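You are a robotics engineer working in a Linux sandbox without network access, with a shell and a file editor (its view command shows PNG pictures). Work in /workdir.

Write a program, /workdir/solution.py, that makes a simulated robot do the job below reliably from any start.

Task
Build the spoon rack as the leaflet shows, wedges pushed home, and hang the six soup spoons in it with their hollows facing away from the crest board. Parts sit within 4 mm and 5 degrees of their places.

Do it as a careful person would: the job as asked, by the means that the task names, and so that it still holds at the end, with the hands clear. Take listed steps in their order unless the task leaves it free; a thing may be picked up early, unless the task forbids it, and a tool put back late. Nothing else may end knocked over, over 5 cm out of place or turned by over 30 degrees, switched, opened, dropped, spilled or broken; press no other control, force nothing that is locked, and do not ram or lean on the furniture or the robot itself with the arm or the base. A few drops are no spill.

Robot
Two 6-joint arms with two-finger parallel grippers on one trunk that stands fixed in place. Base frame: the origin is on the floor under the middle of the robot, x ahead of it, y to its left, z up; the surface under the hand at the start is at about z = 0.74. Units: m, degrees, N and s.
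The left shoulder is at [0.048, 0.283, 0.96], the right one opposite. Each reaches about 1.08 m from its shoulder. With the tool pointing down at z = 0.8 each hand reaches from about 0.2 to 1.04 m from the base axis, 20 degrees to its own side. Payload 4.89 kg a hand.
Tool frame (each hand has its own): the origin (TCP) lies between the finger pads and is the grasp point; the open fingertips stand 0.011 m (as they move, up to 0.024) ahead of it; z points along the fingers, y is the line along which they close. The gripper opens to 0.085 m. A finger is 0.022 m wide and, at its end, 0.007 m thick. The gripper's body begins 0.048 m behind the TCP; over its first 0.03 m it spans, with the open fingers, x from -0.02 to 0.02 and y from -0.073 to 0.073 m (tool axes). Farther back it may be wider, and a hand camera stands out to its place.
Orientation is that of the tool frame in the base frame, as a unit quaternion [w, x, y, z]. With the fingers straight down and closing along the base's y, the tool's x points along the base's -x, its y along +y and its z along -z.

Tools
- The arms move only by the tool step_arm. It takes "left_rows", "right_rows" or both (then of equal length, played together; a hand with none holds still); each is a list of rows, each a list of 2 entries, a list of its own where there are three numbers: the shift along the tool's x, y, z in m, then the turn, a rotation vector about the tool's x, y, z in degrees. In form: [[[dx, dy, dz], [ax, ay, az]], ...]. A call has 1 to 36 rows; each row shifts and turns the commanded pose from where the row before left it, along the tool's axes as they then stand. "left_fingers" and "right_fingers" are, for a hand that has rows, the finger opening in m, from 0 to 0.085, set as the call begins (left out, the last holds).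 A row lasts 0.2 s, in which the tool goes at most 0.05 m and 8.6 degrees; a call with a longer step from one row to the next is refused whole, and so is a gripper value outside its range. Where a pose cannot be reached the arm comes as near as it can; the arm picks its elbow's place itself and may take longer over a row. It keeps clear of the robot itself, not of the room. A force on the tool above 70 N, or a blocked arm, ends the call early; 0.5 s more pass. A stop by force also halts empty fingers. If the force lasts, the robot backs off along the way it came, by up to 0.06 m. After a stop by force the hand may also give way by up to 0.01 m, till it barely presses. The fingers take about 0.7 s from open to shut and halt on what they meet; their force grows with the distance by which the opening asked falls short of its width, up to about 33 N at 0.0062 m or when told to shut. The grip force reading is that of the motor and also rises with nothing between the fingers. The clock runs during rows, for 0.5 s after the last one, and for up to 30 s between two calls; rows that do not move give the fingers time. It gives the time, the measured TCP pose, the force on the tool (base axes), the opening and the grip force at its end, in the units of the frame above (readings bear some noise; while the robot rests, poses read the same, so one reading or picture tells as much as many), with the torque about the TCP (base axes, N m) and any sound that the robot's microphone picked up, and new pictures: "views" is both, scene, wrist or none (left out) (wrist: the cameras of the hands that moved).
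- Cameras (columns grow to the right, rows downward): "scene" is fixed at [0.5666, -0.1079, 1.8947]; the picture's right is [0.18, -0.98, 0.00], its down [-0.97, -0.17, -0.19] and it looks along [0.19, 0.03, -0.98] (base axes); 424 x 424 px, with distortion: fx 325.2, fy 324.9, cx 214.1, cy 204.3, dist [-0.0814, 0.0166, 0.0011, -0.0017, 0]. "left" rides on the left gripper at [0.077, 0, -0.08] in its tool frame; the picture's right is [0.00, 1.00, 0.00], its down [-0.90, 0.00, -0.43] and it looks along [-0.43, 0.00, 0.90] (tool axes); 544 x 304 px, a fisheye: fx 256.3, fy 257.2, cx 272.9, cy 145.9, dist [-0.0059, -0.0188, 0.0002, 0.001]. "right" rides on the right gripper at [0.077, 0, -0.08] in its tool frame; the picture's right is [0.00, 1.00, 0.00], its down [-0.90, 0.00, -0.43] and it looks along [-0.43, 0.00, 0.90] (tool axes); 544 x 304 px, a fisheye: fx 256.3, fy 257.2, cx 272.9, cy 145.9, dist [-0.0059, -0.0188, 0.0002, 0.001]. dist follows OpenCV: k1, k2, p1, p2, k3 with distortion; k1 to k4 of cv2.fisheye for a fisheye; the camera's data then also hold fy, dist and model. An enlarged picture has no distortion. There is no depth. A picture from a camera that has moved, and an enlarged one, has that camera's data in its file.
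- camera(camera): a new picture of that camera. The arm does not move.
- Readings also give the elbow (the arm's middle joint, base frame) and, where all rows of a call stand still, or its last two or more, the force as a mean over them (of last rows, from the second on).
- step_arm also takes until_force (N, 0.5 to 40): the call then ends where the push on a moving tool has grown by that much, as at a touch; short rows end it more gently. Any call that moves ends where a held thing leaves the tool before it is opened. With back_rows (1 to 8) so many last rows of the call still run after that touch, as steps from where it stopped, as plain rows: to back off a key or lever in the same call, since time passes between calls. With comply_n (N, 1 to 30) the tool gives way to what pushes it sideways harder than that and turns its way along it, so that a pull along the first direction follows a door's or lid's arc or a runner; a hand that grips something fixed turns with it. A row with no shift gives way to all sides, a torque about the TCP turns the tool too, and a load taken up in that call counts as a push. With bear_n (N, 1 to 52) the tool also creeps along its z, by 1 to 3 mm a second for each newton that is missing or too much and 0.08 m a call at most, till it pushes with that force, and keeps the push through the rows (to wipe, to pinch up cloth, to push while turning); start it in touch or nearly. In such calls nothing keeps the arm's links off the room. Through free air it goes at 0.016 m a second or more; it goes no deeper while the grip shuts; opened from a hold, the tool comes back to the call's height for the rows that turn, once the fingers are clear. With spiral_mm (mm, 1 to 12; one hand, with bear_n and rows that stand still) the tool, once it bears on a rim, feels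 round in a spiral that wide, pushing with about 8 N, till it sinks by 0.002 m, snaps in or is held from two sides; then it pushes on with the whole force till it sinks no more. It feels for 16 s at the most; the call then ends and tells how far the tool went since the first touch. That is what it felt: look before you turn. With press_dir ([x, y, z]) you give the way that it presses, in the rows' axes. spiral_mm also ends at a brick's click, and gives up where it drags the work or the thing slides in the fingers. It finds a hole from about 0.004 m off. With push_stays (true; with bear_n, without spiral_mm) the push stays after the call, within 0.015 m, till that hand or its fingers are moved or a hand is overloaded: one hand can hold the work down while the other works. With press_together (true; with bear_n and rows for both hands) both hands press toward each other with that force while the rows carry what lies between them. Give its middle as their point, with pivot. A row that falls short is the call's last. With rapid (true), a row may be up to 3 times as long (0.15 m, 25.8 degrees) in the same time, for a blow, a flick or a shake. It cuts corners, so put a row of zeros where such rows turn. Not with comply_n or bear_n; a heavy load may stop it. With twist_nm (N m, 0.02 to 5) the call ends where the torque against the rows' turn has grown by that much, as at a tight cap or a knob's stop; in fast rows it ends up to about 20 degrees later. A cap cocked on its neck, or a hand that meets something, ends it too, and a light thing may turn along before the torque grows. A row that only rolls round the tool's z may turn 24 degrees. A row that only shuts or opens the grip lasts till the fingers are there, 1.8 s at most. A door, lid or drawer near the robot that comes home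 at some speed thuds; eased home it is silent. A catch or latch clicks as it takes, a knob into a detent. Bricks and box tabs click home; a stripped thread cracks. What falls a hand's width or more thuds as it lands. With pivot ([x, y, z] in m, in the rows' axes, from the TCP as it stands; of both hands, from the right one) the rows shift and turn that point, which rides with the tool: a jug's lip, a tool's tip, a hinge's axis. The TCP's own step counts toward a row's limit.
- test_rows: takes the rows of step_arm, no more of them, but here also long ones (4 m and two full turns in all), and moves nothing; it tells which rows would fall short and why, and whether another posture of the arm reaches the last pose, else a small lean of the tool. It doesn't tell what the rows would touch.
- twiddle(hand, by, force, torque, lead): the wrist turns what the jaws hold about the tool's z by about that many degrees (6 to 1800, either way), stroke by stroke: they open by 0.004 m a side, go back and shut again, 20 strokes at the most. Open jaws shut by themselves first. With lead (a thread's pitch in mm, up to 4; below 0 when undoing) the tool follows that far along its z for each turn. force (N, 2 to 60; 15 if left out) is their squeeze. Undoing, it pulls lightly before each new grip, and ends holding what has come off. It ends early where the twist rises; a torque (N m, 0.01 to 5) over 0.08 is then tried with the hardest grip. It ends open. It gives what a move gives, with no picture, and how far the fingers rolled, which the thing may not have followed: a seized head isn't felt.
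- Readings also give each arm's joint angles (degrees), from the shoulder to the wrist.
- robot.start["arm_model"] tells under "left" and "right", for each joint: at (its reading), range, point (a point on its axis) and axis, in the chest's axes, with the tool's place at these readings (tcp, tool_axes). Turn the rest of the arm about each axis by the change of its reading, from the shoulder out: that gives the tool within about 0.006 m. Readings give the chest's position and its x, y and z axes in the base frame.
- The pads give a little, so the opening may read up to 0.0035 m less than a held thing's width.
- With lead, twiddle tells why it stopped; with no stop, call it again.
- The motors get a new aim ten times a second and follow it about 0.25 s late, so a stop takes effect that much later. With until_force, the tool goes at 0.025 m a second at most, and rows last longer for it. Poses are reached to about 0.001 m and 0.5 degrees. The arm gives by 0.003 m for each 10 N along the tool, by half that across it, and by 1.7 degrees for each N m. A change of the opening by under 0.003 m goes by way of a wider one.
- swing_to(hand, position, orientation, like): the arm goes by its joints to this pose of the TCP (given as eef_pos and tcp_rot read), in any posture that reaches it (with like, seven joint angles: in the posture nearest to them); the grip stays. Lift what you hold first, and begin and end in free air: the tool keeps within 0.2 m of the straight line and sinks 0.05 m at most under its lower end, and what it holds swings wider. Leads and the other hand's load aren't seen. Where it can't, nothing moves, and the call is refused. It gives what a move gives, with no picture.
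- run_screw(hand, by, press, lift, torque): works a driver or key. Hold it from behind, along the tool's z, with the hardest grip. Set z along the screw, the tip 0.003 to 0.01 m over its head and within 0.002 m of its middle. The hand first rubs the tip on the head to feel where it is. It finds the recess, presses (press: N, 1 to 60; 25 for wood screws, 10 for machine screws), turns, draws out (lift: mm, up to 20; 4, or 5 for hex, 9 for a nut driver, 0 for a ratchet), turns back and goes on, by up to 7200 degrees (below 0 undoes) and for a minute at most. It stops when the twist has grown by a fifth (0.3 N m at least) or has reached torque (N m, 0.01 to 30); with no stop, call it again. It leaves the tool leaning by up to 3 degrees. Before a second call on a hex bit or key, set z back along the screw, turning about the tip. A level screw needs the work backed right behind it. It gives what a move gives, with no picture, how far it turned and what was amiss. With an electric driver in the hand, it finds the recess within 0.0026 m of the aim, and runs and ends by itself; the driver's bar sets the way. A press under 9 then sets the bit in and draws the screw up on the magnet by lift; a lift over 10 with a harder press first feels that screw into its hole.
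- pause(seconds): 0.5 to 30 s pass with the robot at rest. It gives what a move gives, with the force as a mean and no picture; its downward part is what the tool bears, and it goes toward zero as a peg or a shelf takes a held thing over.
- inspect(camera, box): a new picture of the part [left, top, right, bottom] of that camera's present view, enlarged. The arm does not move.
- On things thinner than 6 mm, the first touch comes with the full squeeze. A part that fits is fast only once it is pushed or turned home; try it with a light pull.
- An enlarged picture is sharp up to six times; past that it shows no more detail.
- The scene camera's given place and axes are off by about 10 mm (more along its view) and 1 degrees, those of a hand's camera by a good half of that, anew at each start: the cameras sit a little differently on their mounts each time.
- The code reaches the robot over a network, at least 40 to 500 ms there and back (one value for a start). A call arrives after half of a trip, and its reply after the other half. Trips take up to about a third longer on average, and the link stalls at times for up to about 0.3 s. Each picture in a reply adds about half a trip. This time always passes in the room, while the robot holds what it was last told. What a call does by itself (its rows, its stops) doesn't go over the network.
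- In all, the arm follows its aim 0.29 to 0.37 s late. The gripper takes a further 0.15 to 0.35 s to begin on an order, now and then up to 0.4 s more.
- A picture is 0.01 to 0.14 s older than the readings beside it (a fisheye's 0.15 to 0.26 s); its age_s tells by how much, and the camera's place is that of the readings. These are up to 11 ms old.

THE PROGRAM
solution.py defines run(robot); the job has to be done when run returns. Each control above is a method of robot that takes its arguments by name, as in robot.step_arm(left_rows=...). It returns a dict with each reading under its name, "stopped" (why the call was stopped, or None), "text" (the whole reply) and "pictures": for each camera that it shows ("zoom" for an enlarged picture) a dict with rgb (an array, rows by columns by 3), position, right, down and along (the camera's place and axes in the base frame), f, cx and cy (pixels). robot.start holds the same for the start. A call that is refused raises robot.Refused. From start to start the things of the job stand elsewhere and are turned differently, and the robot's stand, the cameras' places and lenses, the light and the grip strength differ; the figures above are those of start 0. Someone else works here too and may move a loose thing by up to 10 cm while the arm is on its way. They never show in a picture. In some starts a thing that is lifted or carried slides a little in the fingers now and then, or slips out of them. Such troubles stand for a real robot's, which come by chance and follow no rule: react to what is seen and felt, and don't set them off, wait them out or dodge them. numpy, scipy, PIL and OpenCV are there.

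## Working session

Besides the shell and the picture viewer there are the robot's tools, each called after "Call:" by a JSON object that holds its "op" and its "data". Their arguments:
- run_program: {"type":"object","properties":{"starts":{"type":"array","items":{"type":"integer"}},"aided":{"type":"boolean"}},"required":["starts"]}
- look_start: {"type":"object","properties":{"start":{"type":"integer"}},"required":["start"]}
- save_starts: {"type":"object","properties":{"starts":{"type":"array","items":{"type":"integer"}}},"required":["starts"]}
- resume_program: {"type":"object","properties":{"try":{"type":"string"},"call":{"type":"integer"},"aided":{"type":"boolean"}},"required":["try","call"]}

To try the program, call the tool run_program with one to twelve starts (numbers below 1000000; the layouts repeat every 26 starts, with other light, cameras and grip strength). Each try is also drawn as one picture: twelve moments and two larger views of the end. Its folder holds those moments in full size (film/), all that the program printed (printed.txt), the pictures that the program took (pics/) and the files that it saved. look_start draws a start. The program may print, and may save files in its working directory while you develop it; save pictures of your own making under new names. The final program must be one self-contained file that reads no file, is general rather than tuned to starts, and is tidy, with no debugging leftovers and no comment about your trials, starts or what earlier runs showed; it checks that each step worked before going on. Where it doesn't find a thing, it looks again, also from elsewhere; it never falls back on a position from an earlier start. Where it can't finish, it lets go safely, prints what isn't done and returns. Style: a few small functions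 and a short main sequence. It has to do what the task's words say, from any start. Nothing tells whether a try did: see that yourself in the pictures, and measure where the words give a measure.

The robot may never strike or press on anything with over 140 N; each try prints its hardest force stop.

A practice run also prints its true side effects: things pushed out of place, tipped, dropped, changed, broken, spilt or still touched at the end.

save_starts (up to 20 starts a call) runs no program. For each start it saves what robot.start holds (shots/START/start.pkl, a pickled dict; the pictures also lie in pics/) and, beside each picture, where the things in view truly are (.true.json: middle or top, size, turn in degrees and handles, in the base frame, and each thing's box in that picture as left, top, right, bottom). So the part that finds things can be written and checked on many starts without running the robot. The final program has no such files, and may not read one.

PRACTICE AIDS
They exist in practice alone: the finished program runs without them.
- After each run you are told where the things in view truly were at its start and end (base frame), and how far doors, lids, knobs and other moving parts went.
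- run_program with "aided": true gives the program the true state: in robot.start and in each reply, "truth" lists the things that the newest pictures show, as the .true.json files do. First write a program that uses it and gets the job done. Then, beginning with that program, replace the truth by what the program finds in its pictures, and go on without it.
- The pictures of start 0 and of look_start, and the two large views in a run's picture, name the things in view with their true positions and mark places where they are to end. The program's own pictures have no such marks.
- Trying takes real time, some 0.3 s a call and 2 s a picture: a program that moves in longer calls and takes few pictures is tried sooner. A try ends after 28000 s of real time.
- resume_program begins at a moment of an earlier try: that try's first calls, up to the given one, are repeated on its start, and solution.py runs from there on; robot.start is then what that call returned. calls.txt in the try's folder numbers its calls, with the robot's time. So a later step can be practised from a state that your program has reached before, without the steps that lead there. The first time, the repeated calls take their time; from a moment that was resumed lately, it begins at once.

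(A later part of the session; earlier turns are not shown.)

```bash
cd /workdir && cat src/80_tasks.py src/90_main.py
```

```text
# ---------------------------------------------------------------- handling a part

def fit_loose(room, thing, views, starts, spread):
    """Fits a loose part; one that seems to lie level on the bench or on a rest's rails is laid quite flat there."""
    spoon = thing.shape.bowl > 0
    fit = best_fit(room, [thing], views, starts, spread, spoon)
    lying = laid(thing.shape, thing.pose, 14 * (spoon and thing.centre[2] > BENCH + 16))
    favour = 0.2 - 0.02 * abs(thing.centre[2] - carry(lying, thing.shape.centre)[2]) - 0.008 * apart(lying, thing.pose)[1]
    if favour > 0.02:
        level = best_fit(room, [thing], views, [lying], np.array(LEVEL) / 4, spoon, shifted(pose(), thing.centre))
        fit = level if level.merit + favour > fit.merit else fit
        fit.place(fit.state)
    if spoon:
        thing.pose = shifted(thing.pose, -Z * np.clip(afloat(room, thing), -1.5, 2))
    thing.awry = abs(roll(thing.pose)) > 12
    return fit


def locate(room, thing, hands):
    """Looks at a thing from two sides and corrects its pose; returns the views."""
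    views, known = [], thing.pose
    for _ in range(2):
        views.append(look_at(hands, thing.centre, 130 + thing.shape.radius, views))
    if thing in room.rack:
        fit = best_fit(room, room.rack, views, [flat(known, FOOT.thick)], LEVEL)
    elif thing in room.stock:
        Fit(room.stocked(), views, LEVEL, room.things)
        known, fit = thing.pose, Fit([thing], views, (0.5, 0.5, 0.3, 0.3, 0.3, 0.3), room.things)
    elif thing.shape in FOOTPRINTS:
        fit = best_fit(room, [thing], views, variants(room, thing), LEVEL)
    else:
        for base, rails in zip(room.things, room.things[1:]):
            if base.shape in RESTS and base.distance(thing.centre) < 100:
                Fit([base, rails], views, GUESSES[base.shape][1], room.things)
        fit = fit_loose(room, thing, views, variants(room, thing), leeway(room, thing.shape))
    if fit.support < (0.42 if thing.shape.bowl else 0.5):
        thing.pose = known
        if thing.shape in LOOSE:
            room.things = room.without(thing)
        else:
            room.dropped.add(thing.shape)
        raise Trouble(f"the {thing.shape.name} is not where it was")
    return views


def grasp(room, move, views):
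    """Shuts the fingers on a thing, after a last look from close by."""
    hand, thing, grip = move.hand, move.thing, move.grip
    hand.go(thing.pose @ grip.pose @ pose(z=-BACK), grip.opening)
    view = hand.look()
    last = Fit([Thing(thing.shape, thing.pose)], [view], (1, 1, 1, 0.7, 0.7, 0.7), room.without(thing))
    if last.seen > 10 and last.support < 0.3:
        raise Trouble(f"the {thing.shape.name} has been moved")
    if thing in room.rack:
        Fit([thing], views + [view], np.array(LEVEL) / 6, room.things)
    elif thing.shape in LOOSE:
        fit_loose(room, thing, views + [view], [thing.pose], [1.5] * 6)
    goal = thing.pose @ grip.pose
    if not (hand.settle(goal @ pose(z=-14), 0.5 if thing.shape is FOOT else 1, pose(z=20))
            or hand.shift(goal[:3, 2] * 14, 3, until_force=5)):
        hand.settle(goal, 1, pose(z=20))
    short = (inv(hand.tool) @ goal)[2, 3] > 3.5
    if not short:
        hand.grip(0)
    least = grip.width if thing.shape is WEDGE and not grip.rough else grip.width - 5
    if short or not least < hand.width < grip.width + (9 if grip.rough else 4):
        room.misses.append(goal)
        hand.release(grip.opening)
        raise Trouble(f"the fingers did not get hold of the {thing.shape.name}")
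    hand.adopt(thing, grip)
    thing.origin, thing.awry = thing.pose, thing.awry or grip.rough


def rake(room, thing):
    """Draws a small part to where it can be gripped, if the shut fingertips reach its top."""
    for _, hand, tool, shift in sorted(rakes(room, thing), key=lambda option: option[0])[:1]:
        hand.grip(0)
        hand.go(shifted(tool, 20 * Z))
        hand.settle(shifted(tool, 6 * Z), 1)
        hand.shift(-16 * Z, 1, until_force=2)
        rows = [hand.aim] * 8 + between(hand.aim, shifted(hand.aim, shift), 3)
        hand.follow(rows, bear_n=5, press_dir=(-hand.aim[2, :3]).tolist())
        hand.aim, thing.pose = hand.tool, shifted(thing.pose, shift)
        hand.shift(20 * Z, 5)


def take(room, plan, move):
    """Takes a thing up, unless it is held already; plan gives the move anew once the thing has been looked at."""
    thing, views = move.thing, []
    if thing not in room.loads():
        views = locate(room, thing, [move.hand] if np.isfinite(move.cost) else room.working())
        move = plan(thing)
    if np.isinf(move.cost):
        if views and thing.shape in SMALL:
            rake(room, thing)
        raise Trouble(f"no grip brings the {thing.shape.name} nearer to its place")
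    if views:
        grasp(room, move, views)
        move.hand.shift(LIFT, 6)
    return move


def put_down(hand, target):
    """Lowers the load at a pose till it is borne, and lets go."""
    thing, goal = hand.load, target @ inv(hand.hold)
    hand.go(shifted(goal, LIFT))
    hand.shift(Z * (goal[2, 3] - hand.tool[2, 3] - 2), 3, until_force=3)
    hand.release(hand.grasp.width + 22)
    thing.pose, thing.awry, thing.relays = laid(thing.shape, target), False, thing.relays + 1


def check_hold(room, hand, view):
    """Corrects a shelf's pose in the hand from a view of it."""
    thing, fits = hand.load, []
    for spread in ((2, 0.4, 2, 1.5, 2.5, 1.5), (5, 0.6, 5, 2, 9, 2)):
        thing.pose = hand.tool @ hand.hold
        fits.append(Fit([thing], [view], spread, room.things, hand.tool))
    fit = fits[1] if fits[1].support > fits[0].support + 0.12 else fits[0]
    fit.place(fit.state)
    if fit.support > 0.5:
        hand.hold = inv(hand.tool) @ thing.pose
    thing.pose = hand.tool @ hand.hold


def askew(room, hand, view):
    """Whether the view shows that a small part has turned in the fingers."""
    thing, spread = hand.load, (0.7, 0.4, 0.7, 1, 5 if hand.load.shape.bowl else 1.5, 1)
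    fit = Fit([Thing(thing.shape, thing.pose)], [view], spread, room.without(thing), hand.tool @ pose(z=17))
    return fit.seen > 20 and (fit.support < 0.48 or abs(fit.state[4]) > 5)


def check_rack(room, views, spread):
    """Corrects the rack's pose from views of its boards, or of the foot alone till both sides stand."""
    boards = [thing for thing in room.rack if thing.shape not in SMALL] if len(room.rack) > 2 else room.rack[:1]
    fit = Fit(boards, views, np.array(LEVEL) * spread / LEVEL[0], room.things)
    if fit.seen > 30 and fit.support < 0.33:
        fit.place(np.zeros(6))
        raise Trouble("the rack is not where it was")
    for thing in room.rack:
        thing.pose = thing.pose if thing in boards else fit.motion @ thing.pose


def seated_tool(room, move, hold, shift):
    """The tool's pose with the move's part, so held, at this shift from where it is to be let go."""
    return room.rack[0].pose @ pose(*shift) @ move.seat.release @ move.target @ inv(hold)


def standing_out(room, move):
    """How far each point of the load is yet from where it is to be let go, along its way in."""
    site, seat = room.rack[0].pose, move.seat
    return carry(move.thing.pose - site @ seat.release @ move.target, seat.shape.balls[:, :3]) @ site[:3, :3] @ seat.out


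def peck(room, move, along, across):
    """Pushes the load at its seat's opening, shifted so far along and across the pads; tells whether it went in."""
    hand, seat, view = move.hand, move.seat, move.hand.look()
    if seat.shape is SHELF:
        check_hold(room, hand, view)
    elif seat.shape in SMALL and askew(room, hand, view):
        move.thing.awry = True
        raise Trouble(f"the {seat.shape.name} has turned in the fingers")
    check_rack(room, [view], 1.5)
    goal, out = seated_tool(room, move, hand.hold, 0 * Z), room.rack[0].pose[:3, :3] @ seat.out
    aside = 3 * Z if seat.shape is WEDGE else np.cross(goal[:3, 1], out) * along
    points = carry(hand.hold, seat.shape.balls[:, :3])
    lead = points @ goal[:3, :3].T @ out
    tip = pose(*points[lead < lead.min() + 1].mean(0))
    start = min(seat.depth + 7, standing_out(room, move).max())
    if not hand.settle(shifted(goal, out * start + aside + goal[:3, 1] * across), tip=tip):
        if seat.shape is WEDGE:
            hand.shift(-7.5 * Z, 0.5, until_force=1.5)
        hand.shift(-14 * out, 1.5, until_force=min(seat.force, 5))
        if seat.shape is SHELF:
            check_hold(room, hand, hand.look())
    if standing_out(room, move).max() < seat.depth - 3:
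        hand.shift(-out * (standing_out(room, move).mean() + seat.beyond), 2, until_force=seat.force)
        if seat.shape is SHELF or standing_out(room, move).max() < 8:
            return True
    hand.shift(out * max(seat.depth + 12 - standing_out(room, move).min(), 8), 6)
    return False


def regrip(room, move):
    """Stands a side on the foot beside its slot, or the crest board in the forks, and grips it anew.

    That undoes any sliding in the fingers, which is hard to measure on a board that is seen edge on.
    """
    hand, thing, seat, grip = move.hand, move.thing, move.seat, move.grip
    aside, heights = (-0.12 * seat.pose[:3, 3], (20,)) if seat.shape is SIDE else (0 * X, (0, 15, 40))
    hand.shift(LIFT, 6)
    hand.hold = inv(grip.hold) @ pose(z=-45)
    above = seated_tool(room, move, hand.hold, aside + (seat.depth + 10) * Z)
    hand.go(above)
    hand.settle(above, 1)
    hand.shift(-(seat.depth + 63 - heights[0]) * Z, 2.5, until_force=2.5)
    hand.load, along = None, abs(seat.shape.plane[:3, 0])
    hand.grip(grip.width + 5)
    starts = [room.rack[0].pose @ pose(*aside + height * Z) @ seat.pose @ move.target for height in heights]
    view = hand.look()
    check_rack(room, [view], 4)
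    best_fit(room, [thing], [view], starts, np.r_[(0.7 + 7 * along) * (1, 1, 0.01), along + 0.01])
    hand.settle(thing.pose @ grip.pose, 1)
    hand.grip(0)
    if abs(hand.width - grip.width) > 4:
        hand.release(grip.opening)
        raise Trouble(f"the fingers lost the {thing.shape.name}")
    hand.adopt(thing, grip)
    hand.shift(Z * (12 if seat.shape is SIDE else 3), 4)


def feel_in(room, move):
    """Carries the load to its seat and feels for the opening; tells whether it went in."""
    hand, seat = move.hand, move.seat
    stage = seated_tool(room, move, hand.hold, seat.stage)
    if seat.shape in LOOSE:
        hand.go(stage)
    elif not hand.go(stage, until_force=2.5) and peck(room, move, 0, 0):
        return True
    for count, shifts in enumerate(seat.pecks):
        if seat.shape is CREST or seat.shape is SIDE and count % 6 == 0:
            regrip(room, move)
        if peck(room, move, *shifts):
            return True
    return False


def insert(room, move):
    """Brings the load into its seat and lets go."""
    hand, thing, seat = move.hand, move.thing, move.seat
    if not feel_in(room, move):
        hand.shift(room.rack[0].pose[:3, :3] @ (seat.stage - seat.out * (seat.depth + 12)))
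        thing.awry = seat.shape in LOOSE
        room.dropped.add(seat.shape)
        raise Trouble(f"{seat.name} did not go in")
    hand.load, thing.pose, thing.seat = None, room.rack[0].pose @ seat.pose @ move.target, seat
    room.rack.append(thing)
    if seat.shape is WEDGE:
        hand.grip(move.grip.width + seat.spare)
        push_home(room, move)
    else:
        hand.release(move.grip.width + seat.spare)


def behind(room, move, distance):
    """The tool's pose with the shut fingers this far from touching the move's part in its seat."""
    tools = np.array([seated_tool(room, move, inv(move.grip.hold), far * move.seat.out - 2 * Z) for far in range(-30, 90)])
    balls = placed(tools, gripper_balls(0))
    touching = (move.thing.distance(balls[..., :3]) < balls[..., 3]).any(1)
    return shifted(tools[np.flatnonzero(touching)[-1]], room.rack[0].pose[:3, :3] @ move.seat.out * distance)


def push_home(room, move):
    """Pushes on a part in its seat with the shut fingers till it is tight."""
    hand, out = move.hand, room.rack[0].pose[:3, :3] @ move.seat.out
    if not hand.settle(behind(room, move, 28), 1, pose(z=20)):
        hand.grip(0)
        hand.shift(-33 * out, 1, until_force=7 if move.seat.shape is WEDGE else 20)
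    hand.shift(12 * out, 4)
    hand.shift(-BACK * hand.aim[:3, 2], 10)


# ---------------------------------------------------------------- checking the work

def at_home(room, thing, views):
    """Whether a part is all the way in its seat, by these views and as many more as it takes to tell."""
    spread = (4, 3, 3, 3, 6, 3) if thing.shape.bowl else (3, 1, 1, 1, 1, 2) if thing.shape is WEDGE else (2, 2, 2, 1, 1, 1)
    for more in range(4):
        for _ in range(max(2 - len(views), more > 0)):
            views.append(look_at(room.working(), thing.centre, 230, views[-3:]))
            check_rack(room, views[-2:], 3)
        seated, out = thing.pose, room.rack[0].pose[:3, :3] @ thing.seat.out
        fit = best_fit(room, [thing], views[-2:], [shifted(seated, out * far) for far in (0, 6, 12, 18)], spread)
        home, thing.pose = thing.shape.bowl > 0 or (thing.pose - seated)[:3, 3] @ out < 2.2, seated
        if fit.support > 0.5 and (home and fit.seen > 35 or more > 1):
            return home
    room.rack.remove(thing)
    room.dropped.add(thing.shape)
    thing.pose, thing.seat = thing.origin, None
    raise Trouble(f"the {thing.shape.name} is not in its place")


def verify(room, thing, views):
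    """Checks by eye that a part is in its seat, and pushes it home again if it stands out."""
    seat = thing.seat
    for _ in range(4):
        if at_home(room, thing, views):
            return
        costs = GRIPS[seat.shape].costs + seating(room, room.without(thing), seat, room.rack[0].pose)
        move = Move(room, thing, costs, seat.shape.turns, seat)
        if np.isfinite(move.cost):
            move.hand.go(shifted(behind(room, move, 28), 25 * Z), 20)
            push_home(room, move)
        views.clear()
    print(f"{seat.name} may not be quite home")


def review(room, offset=0):
    """Looks the whole bench over again and finds the rack, the stand and, with empty hands, the loose parts anew."""
    views = overview(room, offset)
    for group in (room.rack, room.stocked()):
        starts = [group[0].pose]
        if Fit(group, nearest(views, group[0], 4), LEVEL, room.things).support < 0.45:
            room.things = room.without(*group)
            starts += [where @ turn for _, where in guesses(room, group[0].shape, views)[:3] for turn in FOOT.turns]
            room.things += group
            best_fit(room, group, nearest(views, group[0], 4), starts, LEVEL)
    if not room.loads():
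        take_stock(room, views)


# ---------------------------------------------------------------- the steps of the job

def move_aside(room, thing, things):
    """Lays a small part down at a spot that is free among these things, if it can be got there."""
    plan = functools.partial(relay_move, room, next(seat for seat in SEATS if seat.shape is thing.shape), things)
    move = plan(thing)
    if np.isfinite(move.cost):
        move = take(room, plan, move)
        put_down(move.hand, move.target)


def drag(room, way):
    """Drags the foot along as much of the way as one grip on the strip beside a slot allows."""
    foot, known = room.rack[0], GRIPS[FOOT]
    costs = np.maximum.accumulate(strains(room, room.without(foot), FOOT, way[:, None] @ known.poses, LIFT)) + known.costs
    count = np.isfinite(costs).any((1, 2)).sum()
    if count < 2:
        raise Trouble("the foot cannot be dragged")
    move = Move(room, foot, costs[count - 1:count], way[count - 1:])
    hand = move.hand
    grasp(room, move, locate(room, foot, [hand]))
    tools = [hand.aim, *way[1:count] @ inv(hand.hold) @ inv(hand.tool) @ hand.aim]
    hand.follow([tool for a, b in zip(tools, tools[1:]) for tool in between(a, b, 7, 2.5)])
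    hand.release(move.grip.opening)
    locate(room, foot, [hand])


def place_foot(room):
    """Gets the foot to where all seats can be reached, with no small part in its way or shut in by the rack."""
    for _ in range(4):
        room.rack[0].pose = facing(room, room.rack[0].pose)
        way = way_to_site(room)
        passing = [Thing(FOOT, where) for where in way]
        things = built(facing(room, way[-1])) + passing + room.without(room.rack[0])
        swept = floor_plan(room, passing, False)
        for thing in sorted(small_things(room), key=lambda thing: thing not in room.loads()):
            blocking = len(way) > 1 and floor_gaps(room, swept, thing.shape, thing.pose) < 8
            shut_in = taking(room, things, thing).min() > 3 + taking(room, room.things, thing).min()
            if blocking or shut_in or thing in room.loads():
                move_aside(room, thing, things)
        if len(way) == 1:
            break
        drag(room, way)
    room.rack[0].pose = facing(room, room.rack[0].pose)


def empty_seats(room, seats):
    return [seat for seat in seats if all(thing.seat is not seat for thing in room.rack)]


def fill(room, seat):
    """Brings a part into a seat, by way of free spots on the bench if need be."""
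    for _ in range(4):
        parts = room.loads() or [thing for thing in room.things if thing.shape is seat.shape and not thing.seat]
        if not parts:
            room.dropped.add(seat.shape)
            raise Trouble(f"{seat.name} was not found")
        move = take(room, functools.partial(best_move, room, seat), best_move(room, seat, *parts))
        if move.seat:
            insert(room, move)
            return verify(room, move.thing, [move.hand.look()])
        put_down(move.hand, move.target)
    raise Trouble(f"{seat.name} could not be brought within reach")


def build(room, seats):
    """Checks all that is in the rack and fills those of these seats that are empty, till none is left."""
    while True:
        views = []
        for thing in [] if room.loads() else room.rack[1:]:
            verify(room, thing, views)
        if not empty_seats(room, seats):
            return
        for seat in empty_seats(room, seats):
            fill(room, seat)


def persist(room, step, *arguments):
    """Does a step; after trouble, looks the bench over and takes the step up again, eight times at most for one part."""
    setbacks = []
    while True:
        try:
            if setbacks and step is not survey:
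                review(room, (0, 120, 250)[len(setbacks) % 3])
            return step(room, *arguments)
        except Trouble as trouble:
            setbacks.append(len(room.rack))
            if setbacks.count(len(room.rack)) > 8:
                raise
            print(f"{trouble}; looking again")


def finish(room):
    """Puts back what is still held, draws the hands clear and tells what is not done."""
    for hand in sorted(room.hands, key=Hand.resting):
        try:
            if hand.load:
                put_down(hand, hand.load.origin)
            hand.go(hand.rest)
        except (Trouble, hand.robot.Refused) as trouble:
            print(trouble)
    missing = [seat.name for seat in empty_seats(room, SEATS)]
    print("not in the rack: " + ", ".join(missing) if missing else "the rack is built and the spoons hang in it")
def run(robot):
    room = Room(robot)
    try:
        orient(room, robot.start["pictures"])
        persist(room, survey)
        persist(room, place_foot)
        persist(room, build, SEATS[:4])
        persist(room, review)
        persist(room, build, SEATS[:8])
        persist(room, build, SEATS)
    except (Trouble, robot.Refused) as trouble:
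        print("giving up:", trouble)
    finish(room)
```

```bash
cd /workdir && cat src/50_hands.py src/55_views.py; cat tmp/d1.py; cat dev/build.sh
```

```text
BACK, LIFT = 40, 34 * Z


class Hand(Arm):
    """An arm with its gripper and camera. aim is the pose last commanded, tool the one last read.

    load is the thing it holds, grasp the grip used for it, and hold the load's pose in the tool's frame.
    """

    def __init__(self, robot, room, name):
        super().__init__(name)
        self.robot, self.room, self.load, self.grasp, self.hold = robot, room, None, None, None
        self.lens = Lens(robot.start["pictures"][name])
        self.read(robot.start)
        self.aim, self.halt = self.tool, ""
        self.wait_at(self.tool)

    def wait_at(self, rest):
        """Makes this the pose in which the hand waits while the other works; idle fills the arm there."""
        balls = np.r_[self.chain(self.joints(rest))[1], placed(rest, gripper_balls(85))]
        self.rest, self.idle = rest, balls[balls[:, 3] > 20]

    def read(self, reply):
        self.reply, self.tool = reply, pose(*np.array(reply[self.name + "_eef_pos"]) * 1000)
        self.tool[:3, :3] = Rotation.from_quat(np.roll(reply[self.name + "_tcp_rot"], -1)).as_matrix()
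        self.width, self.force = reply[self.name + "_grip_width"] * 1000, np.array(reply[self.name + "_force"])
        if self.load:
            self.load.pose = self.tool @ self.hold

    def bulk(self, opening=0):
        """Balls in the tool's frame that fill the gripper, opened at least this far, and its load."""
        own = gripper_balls(max(opening, self.width))
        return np.r_[own, placed(self.hold, self.load.shape.balls)] if self.load else own

    def clearance(self, joints, bulk, things=None):
        """The least gap to the room, with these things in it, for each posture; -100 for one that is impossible."""
        able, things = self.slack(joints) > -4, things or self.room.without(self.load)
        gaps, bulk = np.full(able.shape, -100.0), np.broadcast_to(bulk, able.shape + bulk.shape[-2:])
        for first in range(0, able.sum(), 400):
            batch = tuple(index[first:first + 400] for index in np.nonzero(able))
            tools, links = self.chain(joints[batch])
            balls = np.concatenate([links, placed(tools, bulk[batch])], -2)
            gaps[batch] = np.where(folded(tools, links), -100, self.room.clearance(balls, self, things))
        return gaps

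    def follow(self, poses, opening=None, **options):
        """Commands these poses one after the other; tells whether the arm stopped on the way."""
        if opening is not None:
            options[self.name + "_fingers"] = float(np.clip(opening, 0, 85)) / 1000
        for first in range(0, len(poses), 36):
            path = np.array([self.aim, *poses[first:first + 36]])
            steps = [numbers(step) for step in inv(path[:-1]) @ path[1:]]
            rows = [[(step[:3] / 1000).tolist(), step[3:].tolist()] for step in steps]
            self.read(self.robot.step_arm(**{self.name + "_rows": rows}, **options))
            self.aim = path[-1]
            self.halt = self.reply["stopped"] or ("out of reach" if "out of reach" in self.reply["text"] else "")
            if self.halt:
                passed = [path[0]] + [p for a, b in zip(path, path[1:]) for p in between(a, b, 0.5, 0.5)]
                self.aim = min(passed, key=lambda p: np.dot(apart(p, self.tool), (1, 3)))
            if "now the measured one" in self.halt or "out of reach" in self.halt:
                self.aim = self.tool
            if self.load and (self.width < 3 or "left the" in self.halt):
                lost, self.load = self.load, None
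                lost.pose = lost.origin
                self.room.dropped.add(lost.shape)
                self.grip(self.grasp.opening)
                raise Trouble(f"the {lost.shape.name} slipped out of the {self.name} hand")
            if self.halt:
                return True
        return False

    def shift(self, vector, step=15, **options):
        """A straight move from the commanded pose; tells whether it was stopped."""
        return self.follow(between(self.aim, shifted(self.aim, vector), step), **options)

    def settle(self, goal, within=0.8, tip=pose()):
        """Corrects the aim till the tool, or a tip that it carries, is at a near goal; tells whether it was stopped."""
        for share in (1, 0.7, 0.6, 0.6, 0.6, 0.6):
            error = numbers(inv(self.tool @ tip) @ goal @ tip)
            if norm(error[:3]) < within and norm(error[3:]) < 0.7 * within:
                break
            if self.follow(between(self.aim, self.aim @ tip @ pose(*error * share) @ inv(tip), 4, 2), until_force=5):
                return True
        return False

    def grip(self, opening):
        self.follow([self.aim], opening)

    def adopt(self, thing, grip):
        """Takes a thing on which the fingers have shut as the load; the pads have squared and centred it."""
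        miss = numbers(inv(thing.pose @ grip.pose) @ self.tool)
        self.load, self.grasp, self.hold = thing, grip, inv(grip.hold @ pose(miss[0], 0, miss[2], ry=miss[4]))

    def release(self, opening):
        """Lets go and draws back along the fingers."""
        self.load = None
        self.grip(opening)
        self.shift(-BACK * self.aim[:3, 2], 10)

    def waypoints(self, ends):
        """Postures through which a way between two tool poses may lead: theirs, and more above and around them.

        With a load there are also postures that hold it low over the bench between them.
        """
        own, random = self.joints(ends), np.random.default_rng(0)
        backed = [self.joints(tools) for tools in (ends @ pose(z=-50), shifted(ends, 50 * Z), shifted(ends, 120 * Z))]
        spread = random.uniform(0.2, 1.3, (200, 1))
        drawn = own[0] + (own[1] - own[0]) * random.choice((0, 0.5, 1), (200, 1))
        drawn += spread * (random.normal(size=(200, 6)) * (12, 12, 20, 25, 20, 30) - 20 * RAISE)
        nodes = np.concatenate([own, *backed, *(own - angle * RAISE for angle in (5, 12, 22, 36)), drawn])
        if not self.load:
            return nodes
        turned, gone = np.clip(random.uniform(-0.4, 1.2, (2, 200, 1)), 0, 1)
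        tools = self.chain(own[0] + (own[1] - own[0]) * turned)[0]
        first, last = (ends @ self.hold)[:, :3] @ np.r_[self.load.shape.centre, 1]
        shifts = first + (last - first) * gone + random.normal(size=(200, 3)) * 70 * random.random((200, 1))
        shifts -= (tools @ self.hold)[:, :3] @ np.r_[self.load.shape.centre, 1]
        shifts[:, 2] = BENCH + 28 + random.exponential(60, 200) - placed(tools @ self.hold, self.load.shape.balls)[..., 2].min(1)
        return np.r_[nodes, self.joints(shifted(tools, shifts))]

    def risks(self, joints, plan):
        """How much it would matter if the load fell at these postures: from high, off the bench, on things in the plan."""
        if not self.load:
            return np.zeros(len(joints))
        points = placed(inv(self.room.bench) @ self.chain(joints)[0] @ self.hold, self.load.shape.balls[::3])[..., :3]
        middle = points.mean(1)
        return (np.maximum(points[..., 2].min(1) - 40, 0) / 25 + np.maximum(80 - middle[:, :2].min(1), 0) / 8
                + (plan(middle) < 25))

    def route(self, goal, opening=0):
        """Tool poses along a short and safe free way to the goal, or None; it may be narrow only near its ends."""
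        bulk, ends = self.bulk(opening), np.array([self.aim, goal])
        tight, margin = self.clearance(self.joints(ends), bulk), 13 if self.load and self.load.shape in FOOTPRINTS else 26
        plan = self.load and floor_plan(self.room, self.room.without(self.load))

        def free(joints):
            far = np.stack([remoteness(self.chain(joints)[0], end) for end in ends], 1)
            return self.clearance(joints, bulk) >= np.minimum((tight - 2 + 0.2 * np.maximum(far - 40, 0)).min(1), margin)

        nodes = self.waypoints(ends)
        nodes = nodes[free(nodes)]
        risks, places = self.risks(nodes, plan) / 2, self.chain(nodes)[0][:, :3, 3]
        lengths, risks, legs = spatial.distance.cdist(nodes, nodes), risks + risks[:, None], {}
        tolls, untried = np.full(lengths.shape, 8.0), np.ones(lengths.shape, bool)
        for attempt in range(600 if tight[1] > 5 else 0):
            caution = 0.5 ** (attempt / 140) ** 2
            distances, onward = csgraph.dijkstra(lengths * (1 + caution * risks) + tolls, True, 1, True)
            if np.isinf(distances[0]):
                break
            way = [0]
            while way[-1] != 1:
                way.append(onward[way[-1]])
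            for a, b in set(zip(way, way[1:])) - set(legs):
                leg = np.linspace(nodes[a], nodes[b], int(max(abs(nodes[b] - nodes[a]) / (1, 1, 1, 2, 2, 4))) + 2)
                blocked = [*leg[::6][~free(leg[::6])]] or [*leg[~free(leg)]]
                legs[a, b], both = leg, ([a, b], [b, a])
                untried[both], risks[both], tolls[both] = False, self.risks(leg, plan).mean(), np.inf if blocked else 8
                if blocked:
                    tolls += 20 * untried * (passing(places, self.chain(blocked[len(blocked) // 2])[0][:3, 3]) < 40)
            if (lengths * (1 + caution * risks) + tolls)[way[:-1], way[1:]].sum() <= distances[0] * (1.05 + attempt / 300):
                return self.paced(np.concatenate([legs[leg] for leg in zip(way, way[1:])]), bulk)
        return None

    def paced(self, joints, bulk):
        """Tool poses along these postures, one for each row, closer together where the way is narrow."""
        tools = self.chain(joints)[0]
        steps = remoteness(tools[1:], tools[:-1])
        gone = np.r_[0, np.cumsum(steps)]
        pace = np.min(np.clip(0.7 * self.clearance(joints, bulk), 7, 46) + 0.3 * abs(gone - gone[:, None]), 1)
        turns = remoteness(tools[1:], tools[:-1], 0) / 16
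        time = np.r_[0, np.cumsum(np.maximum(turns, steps / pace[1:]) + 1e-6)]
        times = np.linspace(0, time[-1], int(time[-1]) + 2)[1:]
        return list(self.chain(np.stack([np.interp(times, time, angles) for angles in joints.T], 1))[0])

    def go(self, goal, opening=None, poses=None, **options):
        """Moves to the goal through free air, with the other arm out of the way; tells whether a touch stopped it."""
        poses = poses or self.route(goal, opening or 0)
        if not poses:
            raise Trouble(f"no free way for the {self.name} arm")
        for other in self.room.hands:
            if other is not self and not other.resting():
                other.go(other.rest)
        poses = [p for a, b in zip([self.aim] + poses, poses) for p in between(a, b, 49, 8.4)]
        if self.follow(poses, opening, **options) and not options:
            raise Trouble(f"the {self.name} arm was stopped: {self.halt}")
        self.aim = self.aim @ pose(*numbers(inv(self.aim) @ self.tool) / 2)
        return bool(self.halt)

    def resting(self):
        return max(apart(self.aim, self.rest)) < 8

    def withdraw(self):
        """Chooses a place to wait at that is well clear of the wall, and goes there."""
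        postures = np.array([(pan, -12, 105, 95, 90, 0.0) for pan in range(-30, 61, 15)])
        rest = self.chain(postures[np.argmax(np.minimum(self.clearance(postures, self.bulk()), 50))])[0]
        self.go(rest)
        self.wait_at(rest)

    def look(self):
        """A picture from the hand's camera at rest."""
        self.follow([self.aim], views="wrist")
        return self.view(self.reply["pictures"][self.name])

    def view(self, picture):
        view = View(picture, self.lens, self.tool[:3, 3], gripper_balls(self.width)[:-4])
        self.tool = view.tool
        if self.load:
            self.load.pose = self.tool @ self.hold
        return view


class Room:
    """The bench, whose frame lies at its front right corner with x to the back, and all that stands on it.

    length is how far to the left the work reaches, wall how far to the right of the bench the arms may go. Of the
    things, rack lists the foot and what is built on it, and stock the stand and what came in it. misses lists the
    tool poses at which a grip has failed, and dropped holds the shapes of which one has fallen.
    """

    def __init__(self, robot):
        self.things, self.rack, self.stock, self.layers, self.misses, self.dropped = [], [], [], [], [], set()
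        self.hands = [Hand(robot, self, name) for name in ("left", "right")]
        self.bench, self.length, self.wall = pose(z=BENCH), None, -30

    def without(self, *things):
        return [thing for thing in self.things if thing not in things]

    def standing(self):
        """All things but the parts that lie about and their rests."""
        return [thing for thing in self.things if thing.seat or thing.shape not in (*LOOSE, *UNDERLAYS)]

    def working(self):
        return [hand for hand in self.hands if hand.lens.calibrated]

    def stocked(self):
        return [thing for thing in self.stock if not thing.seat and thing not in self.loads()]

    def loads(self):
        return [hand.load for hand in self.hands if hand.load]

    def clearance(self, balls, hand, things):
        """For each set of balls the least gap to the bench, the things, the wall at the right and the other arm.

        The arm's links, whose balls are the largest, need more room over the bench than the gripper.
        """
        points, radii = balls[..., :3].reshape(-1, 3), balls[..., 3].ravel()
        local = carry(inv(self.bench), points)
        gaps = local[:, 2].copy()
        for field, height in self.layers:
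            near = local[:, 2] - radii < height + 60
            gaps[near] = np.minimum(gaps[near], extruded(field(local[near]), local[near, 2] - height))
        gaps -= 15 * (radii > 45)
        low = np.flatnonzero(local[:, 2] - radii < 330)
        for thing, far in zip(things, spatial.distance.cdist([thing.centre for thing in things] + [X], points[low])):
            near = low[far - radii[low] < thing.shape.radius + 40]
            if len(near):
                gaps[near] = np.minimum(gaps[near], thing.distance(points[near]))
        gaps = np.minimum(gaps, local[:, 1] + self.wall)
        idle, = (other.idle for other in self.hands if other is not hand)
        near = np.all((points > idle[:, :3].min(0) - 220) & (points < idle[:, :3].max(0) + 220), 1)
        gaps[near] = np.minimum(gaps[near], (spatial.distance.cdist(points[near], idle[:, :3]) - idle[:, 3]).min(1) - 45)
        return (gaps - radii).reshape(balls.shape[:-1]).min(-1)
# ---------------------------------------------------------------- where to look from

def vantages(hand, target, distance, taken, wanted):
    """Free tool poses, with costs, whose camera faces the target and differs by wanted degrees from those taken."""
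    ways = [Z] + [heading(a) * np.cos(up) + Z * np.sin(up) for up in np.radians((72, 56, 40)) for a in range(0, 360, 30)]
    cameras = np.array([frame(target + way * distance, heading(spin + 7), -way)
                        for way in ways for spin in range(0, 360, 30)])
    tools = cameras @ inv(MOUNT)
    joints = hand.joints(tools)
    costs = norm((joints - hand.joints(hand.aim)) * (2, 1, 0.5, 0.7, 1, 0.5), axis=1) / 8 + 25 * (1 + cameras[:, 2, 2])
    for view in taken:
        sideways = np.degrees(np.arccos(np.clip(cameras[:, :3, 2] @ unit(target - view.eye), -1, 1)))
        turned = np.degrees(Rotation.from_matrix(view.tool[:3, :3].T @ tools[:, :3, :3]).magnitude())
        costs += np.maximum(wanted - np.minimum(sideways, 45) - np.maximum(turned - 45, 0) * (wanted > 45), 0)
    for thing in hand.room.things:
        if thing is not hand.load and thing.distance(target) > 15:
            costs += 60 * np.repeat(thing.hides(target[None].repeat(len(ways), 0), cameras[::12, :3, 3]), 12)
    free = (hand.clearance(joints, hand.bulk()) > 18) & (hand.slack(joints) > 5)
    return [(cost, hand, tool) for cost, tool in zip(costs[free], tools[free])]


def look_at(hands, target, distance, taken=(), wanted=45):
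    """A view of the target from about this distance, with the handiest of the hands."""
    for farther in (1, 1.4, 1.9):
        options = [option for hand in hands for option in vantages(hand, target, distance * farther, taken, wanted)]
        for _, hand, tool in sorted(options, key=lambda option: option[0])[:3]:
            poses = hand.route(tool)
            if poses:
                hand.go(tool, poses=poses)
                return hand.look()
    raise Trouble("no place to look from")
# dry run of the whole plan with perfect perception on a kinematic fake robot
exec(open('/workdir/dev/load.py').read())
class Fit:
    def __init__(s,*a,**k): s.support=s.merit=1; s.seen=100; s.motion=np.eye(4); s.state=np.zeros(6)
    def place(s,x): pass
def best_fit(room,things,views,starts,spread,borne=False,pivot=None):
    things[0].pose=starts[0]
    return Fit()
def review(room,offset=0): pass
Hand.view=lambda self,p: type('V',(),dict(eye=carry(self.tool,MOUNT[:3,3]),tool=self.tool))
_grasp=grasp
def grasp(room,move,views):
    g=move.hand.grip; move.hand.grip=lambda o: g(o or move.grip.width+.5)
    print('   %s %s %s %.1f %s'%(move.thing.shape.name[:7],move.hand.name[0],gname(move.grip),move.cost,'seat' if move.seat else 'to %s'%numbers(move.target)[[0,1,5]].round()),flush=True) if VERB else OUT.append('%s%s%.0f%s'%(move.thing.shape.name[:2],move.hand.name[0].upper(),move.cost,'' if move.seat else '>'))
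    _grasp(room,move,views); del move.hand.grip
_rake=rake
def rake(room,thing):
    t=time.time(); o=sorted(rakes(room,thing),key=lambda o:o[0])[:1]
    OUT.append('{rake %s %.0fs}'%([(round(c,1),h.name,round(tilt(T@pose(rx=180))),s.round()) for c,h,T,s in o],time.time()-t)); _rake(room,thing)
_fill=fill
def fill(room,seat):
    try:
        try: _fill(room,seat)
        except Trouble as e:
            if 'no grip' not in str(e): raise
            _fill(room,seat)
    except Trouble as e:
        OUT.append('[%s]'%e)
        for h in room.hands: h.load=None
        if any(t.seat is seat for t in room.rack): return
        for t in room.things:
            if t.shape is seat.shape and not t.seat: t.pose=room.rack[0].pose@seat.pose; t.seat=seat; room.rack.append(t); break
def persist(room,step,*a):
    try: step(room,*a)
    except Trouble as e: OUT.append('[%s]'%e)
VERB=sys.argv[1]=='v'
_route=Hand.route
def route(self,goal,opening=0):
    t=time.time(); P=_route(self,goal,opening)
    if self.load and P and VERB:
        L=np.array([placed(inv(self.room.bench)@p@self.hold,self.load.shape.balls)[:,:3] for p in P]); k=np.linspace(0,len(P)-1,12).astype(int)
        print('       %.1fs n%d low'%(time.time()-t,len(P)),L[k,:,2].min(1).astype(int),'x',L[k,:,0].mean(1).astype(int))
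    return P
Hand.route=route
def build(room,seats):
    for seat in empty_seats(room,seats): fill(room,seat)

for s in map(int,sys.argv[2:]):
    room=load_room(s); OUT=[]; t0=time.time(); orient=survey=lambda *a: None; Room0=Room; Room=lambda r: room
    run(room.hands[0].robot); Room=Room0; print(s,'sim%.0f cpu%.0f'%(room.hands[0].robot.state['time_s'],time.time()-t0),' '.join(OUT),flush=True)
#!/bin/bash
# usage: dev/build.sh [extra files...]
cd /workdir; python - "$@" <<'P'
import glob,sys
parts=[open(f).read().strip('\n') for f in sorted(glob.glob('src/*.py'))+sys.argv[1:]]
open('solution.py','w').write('\n\n\n'.join(parts)+'\n')
P
python -m py_compile solution.py && wc -l solution.py; rm -rf __pycache__
```

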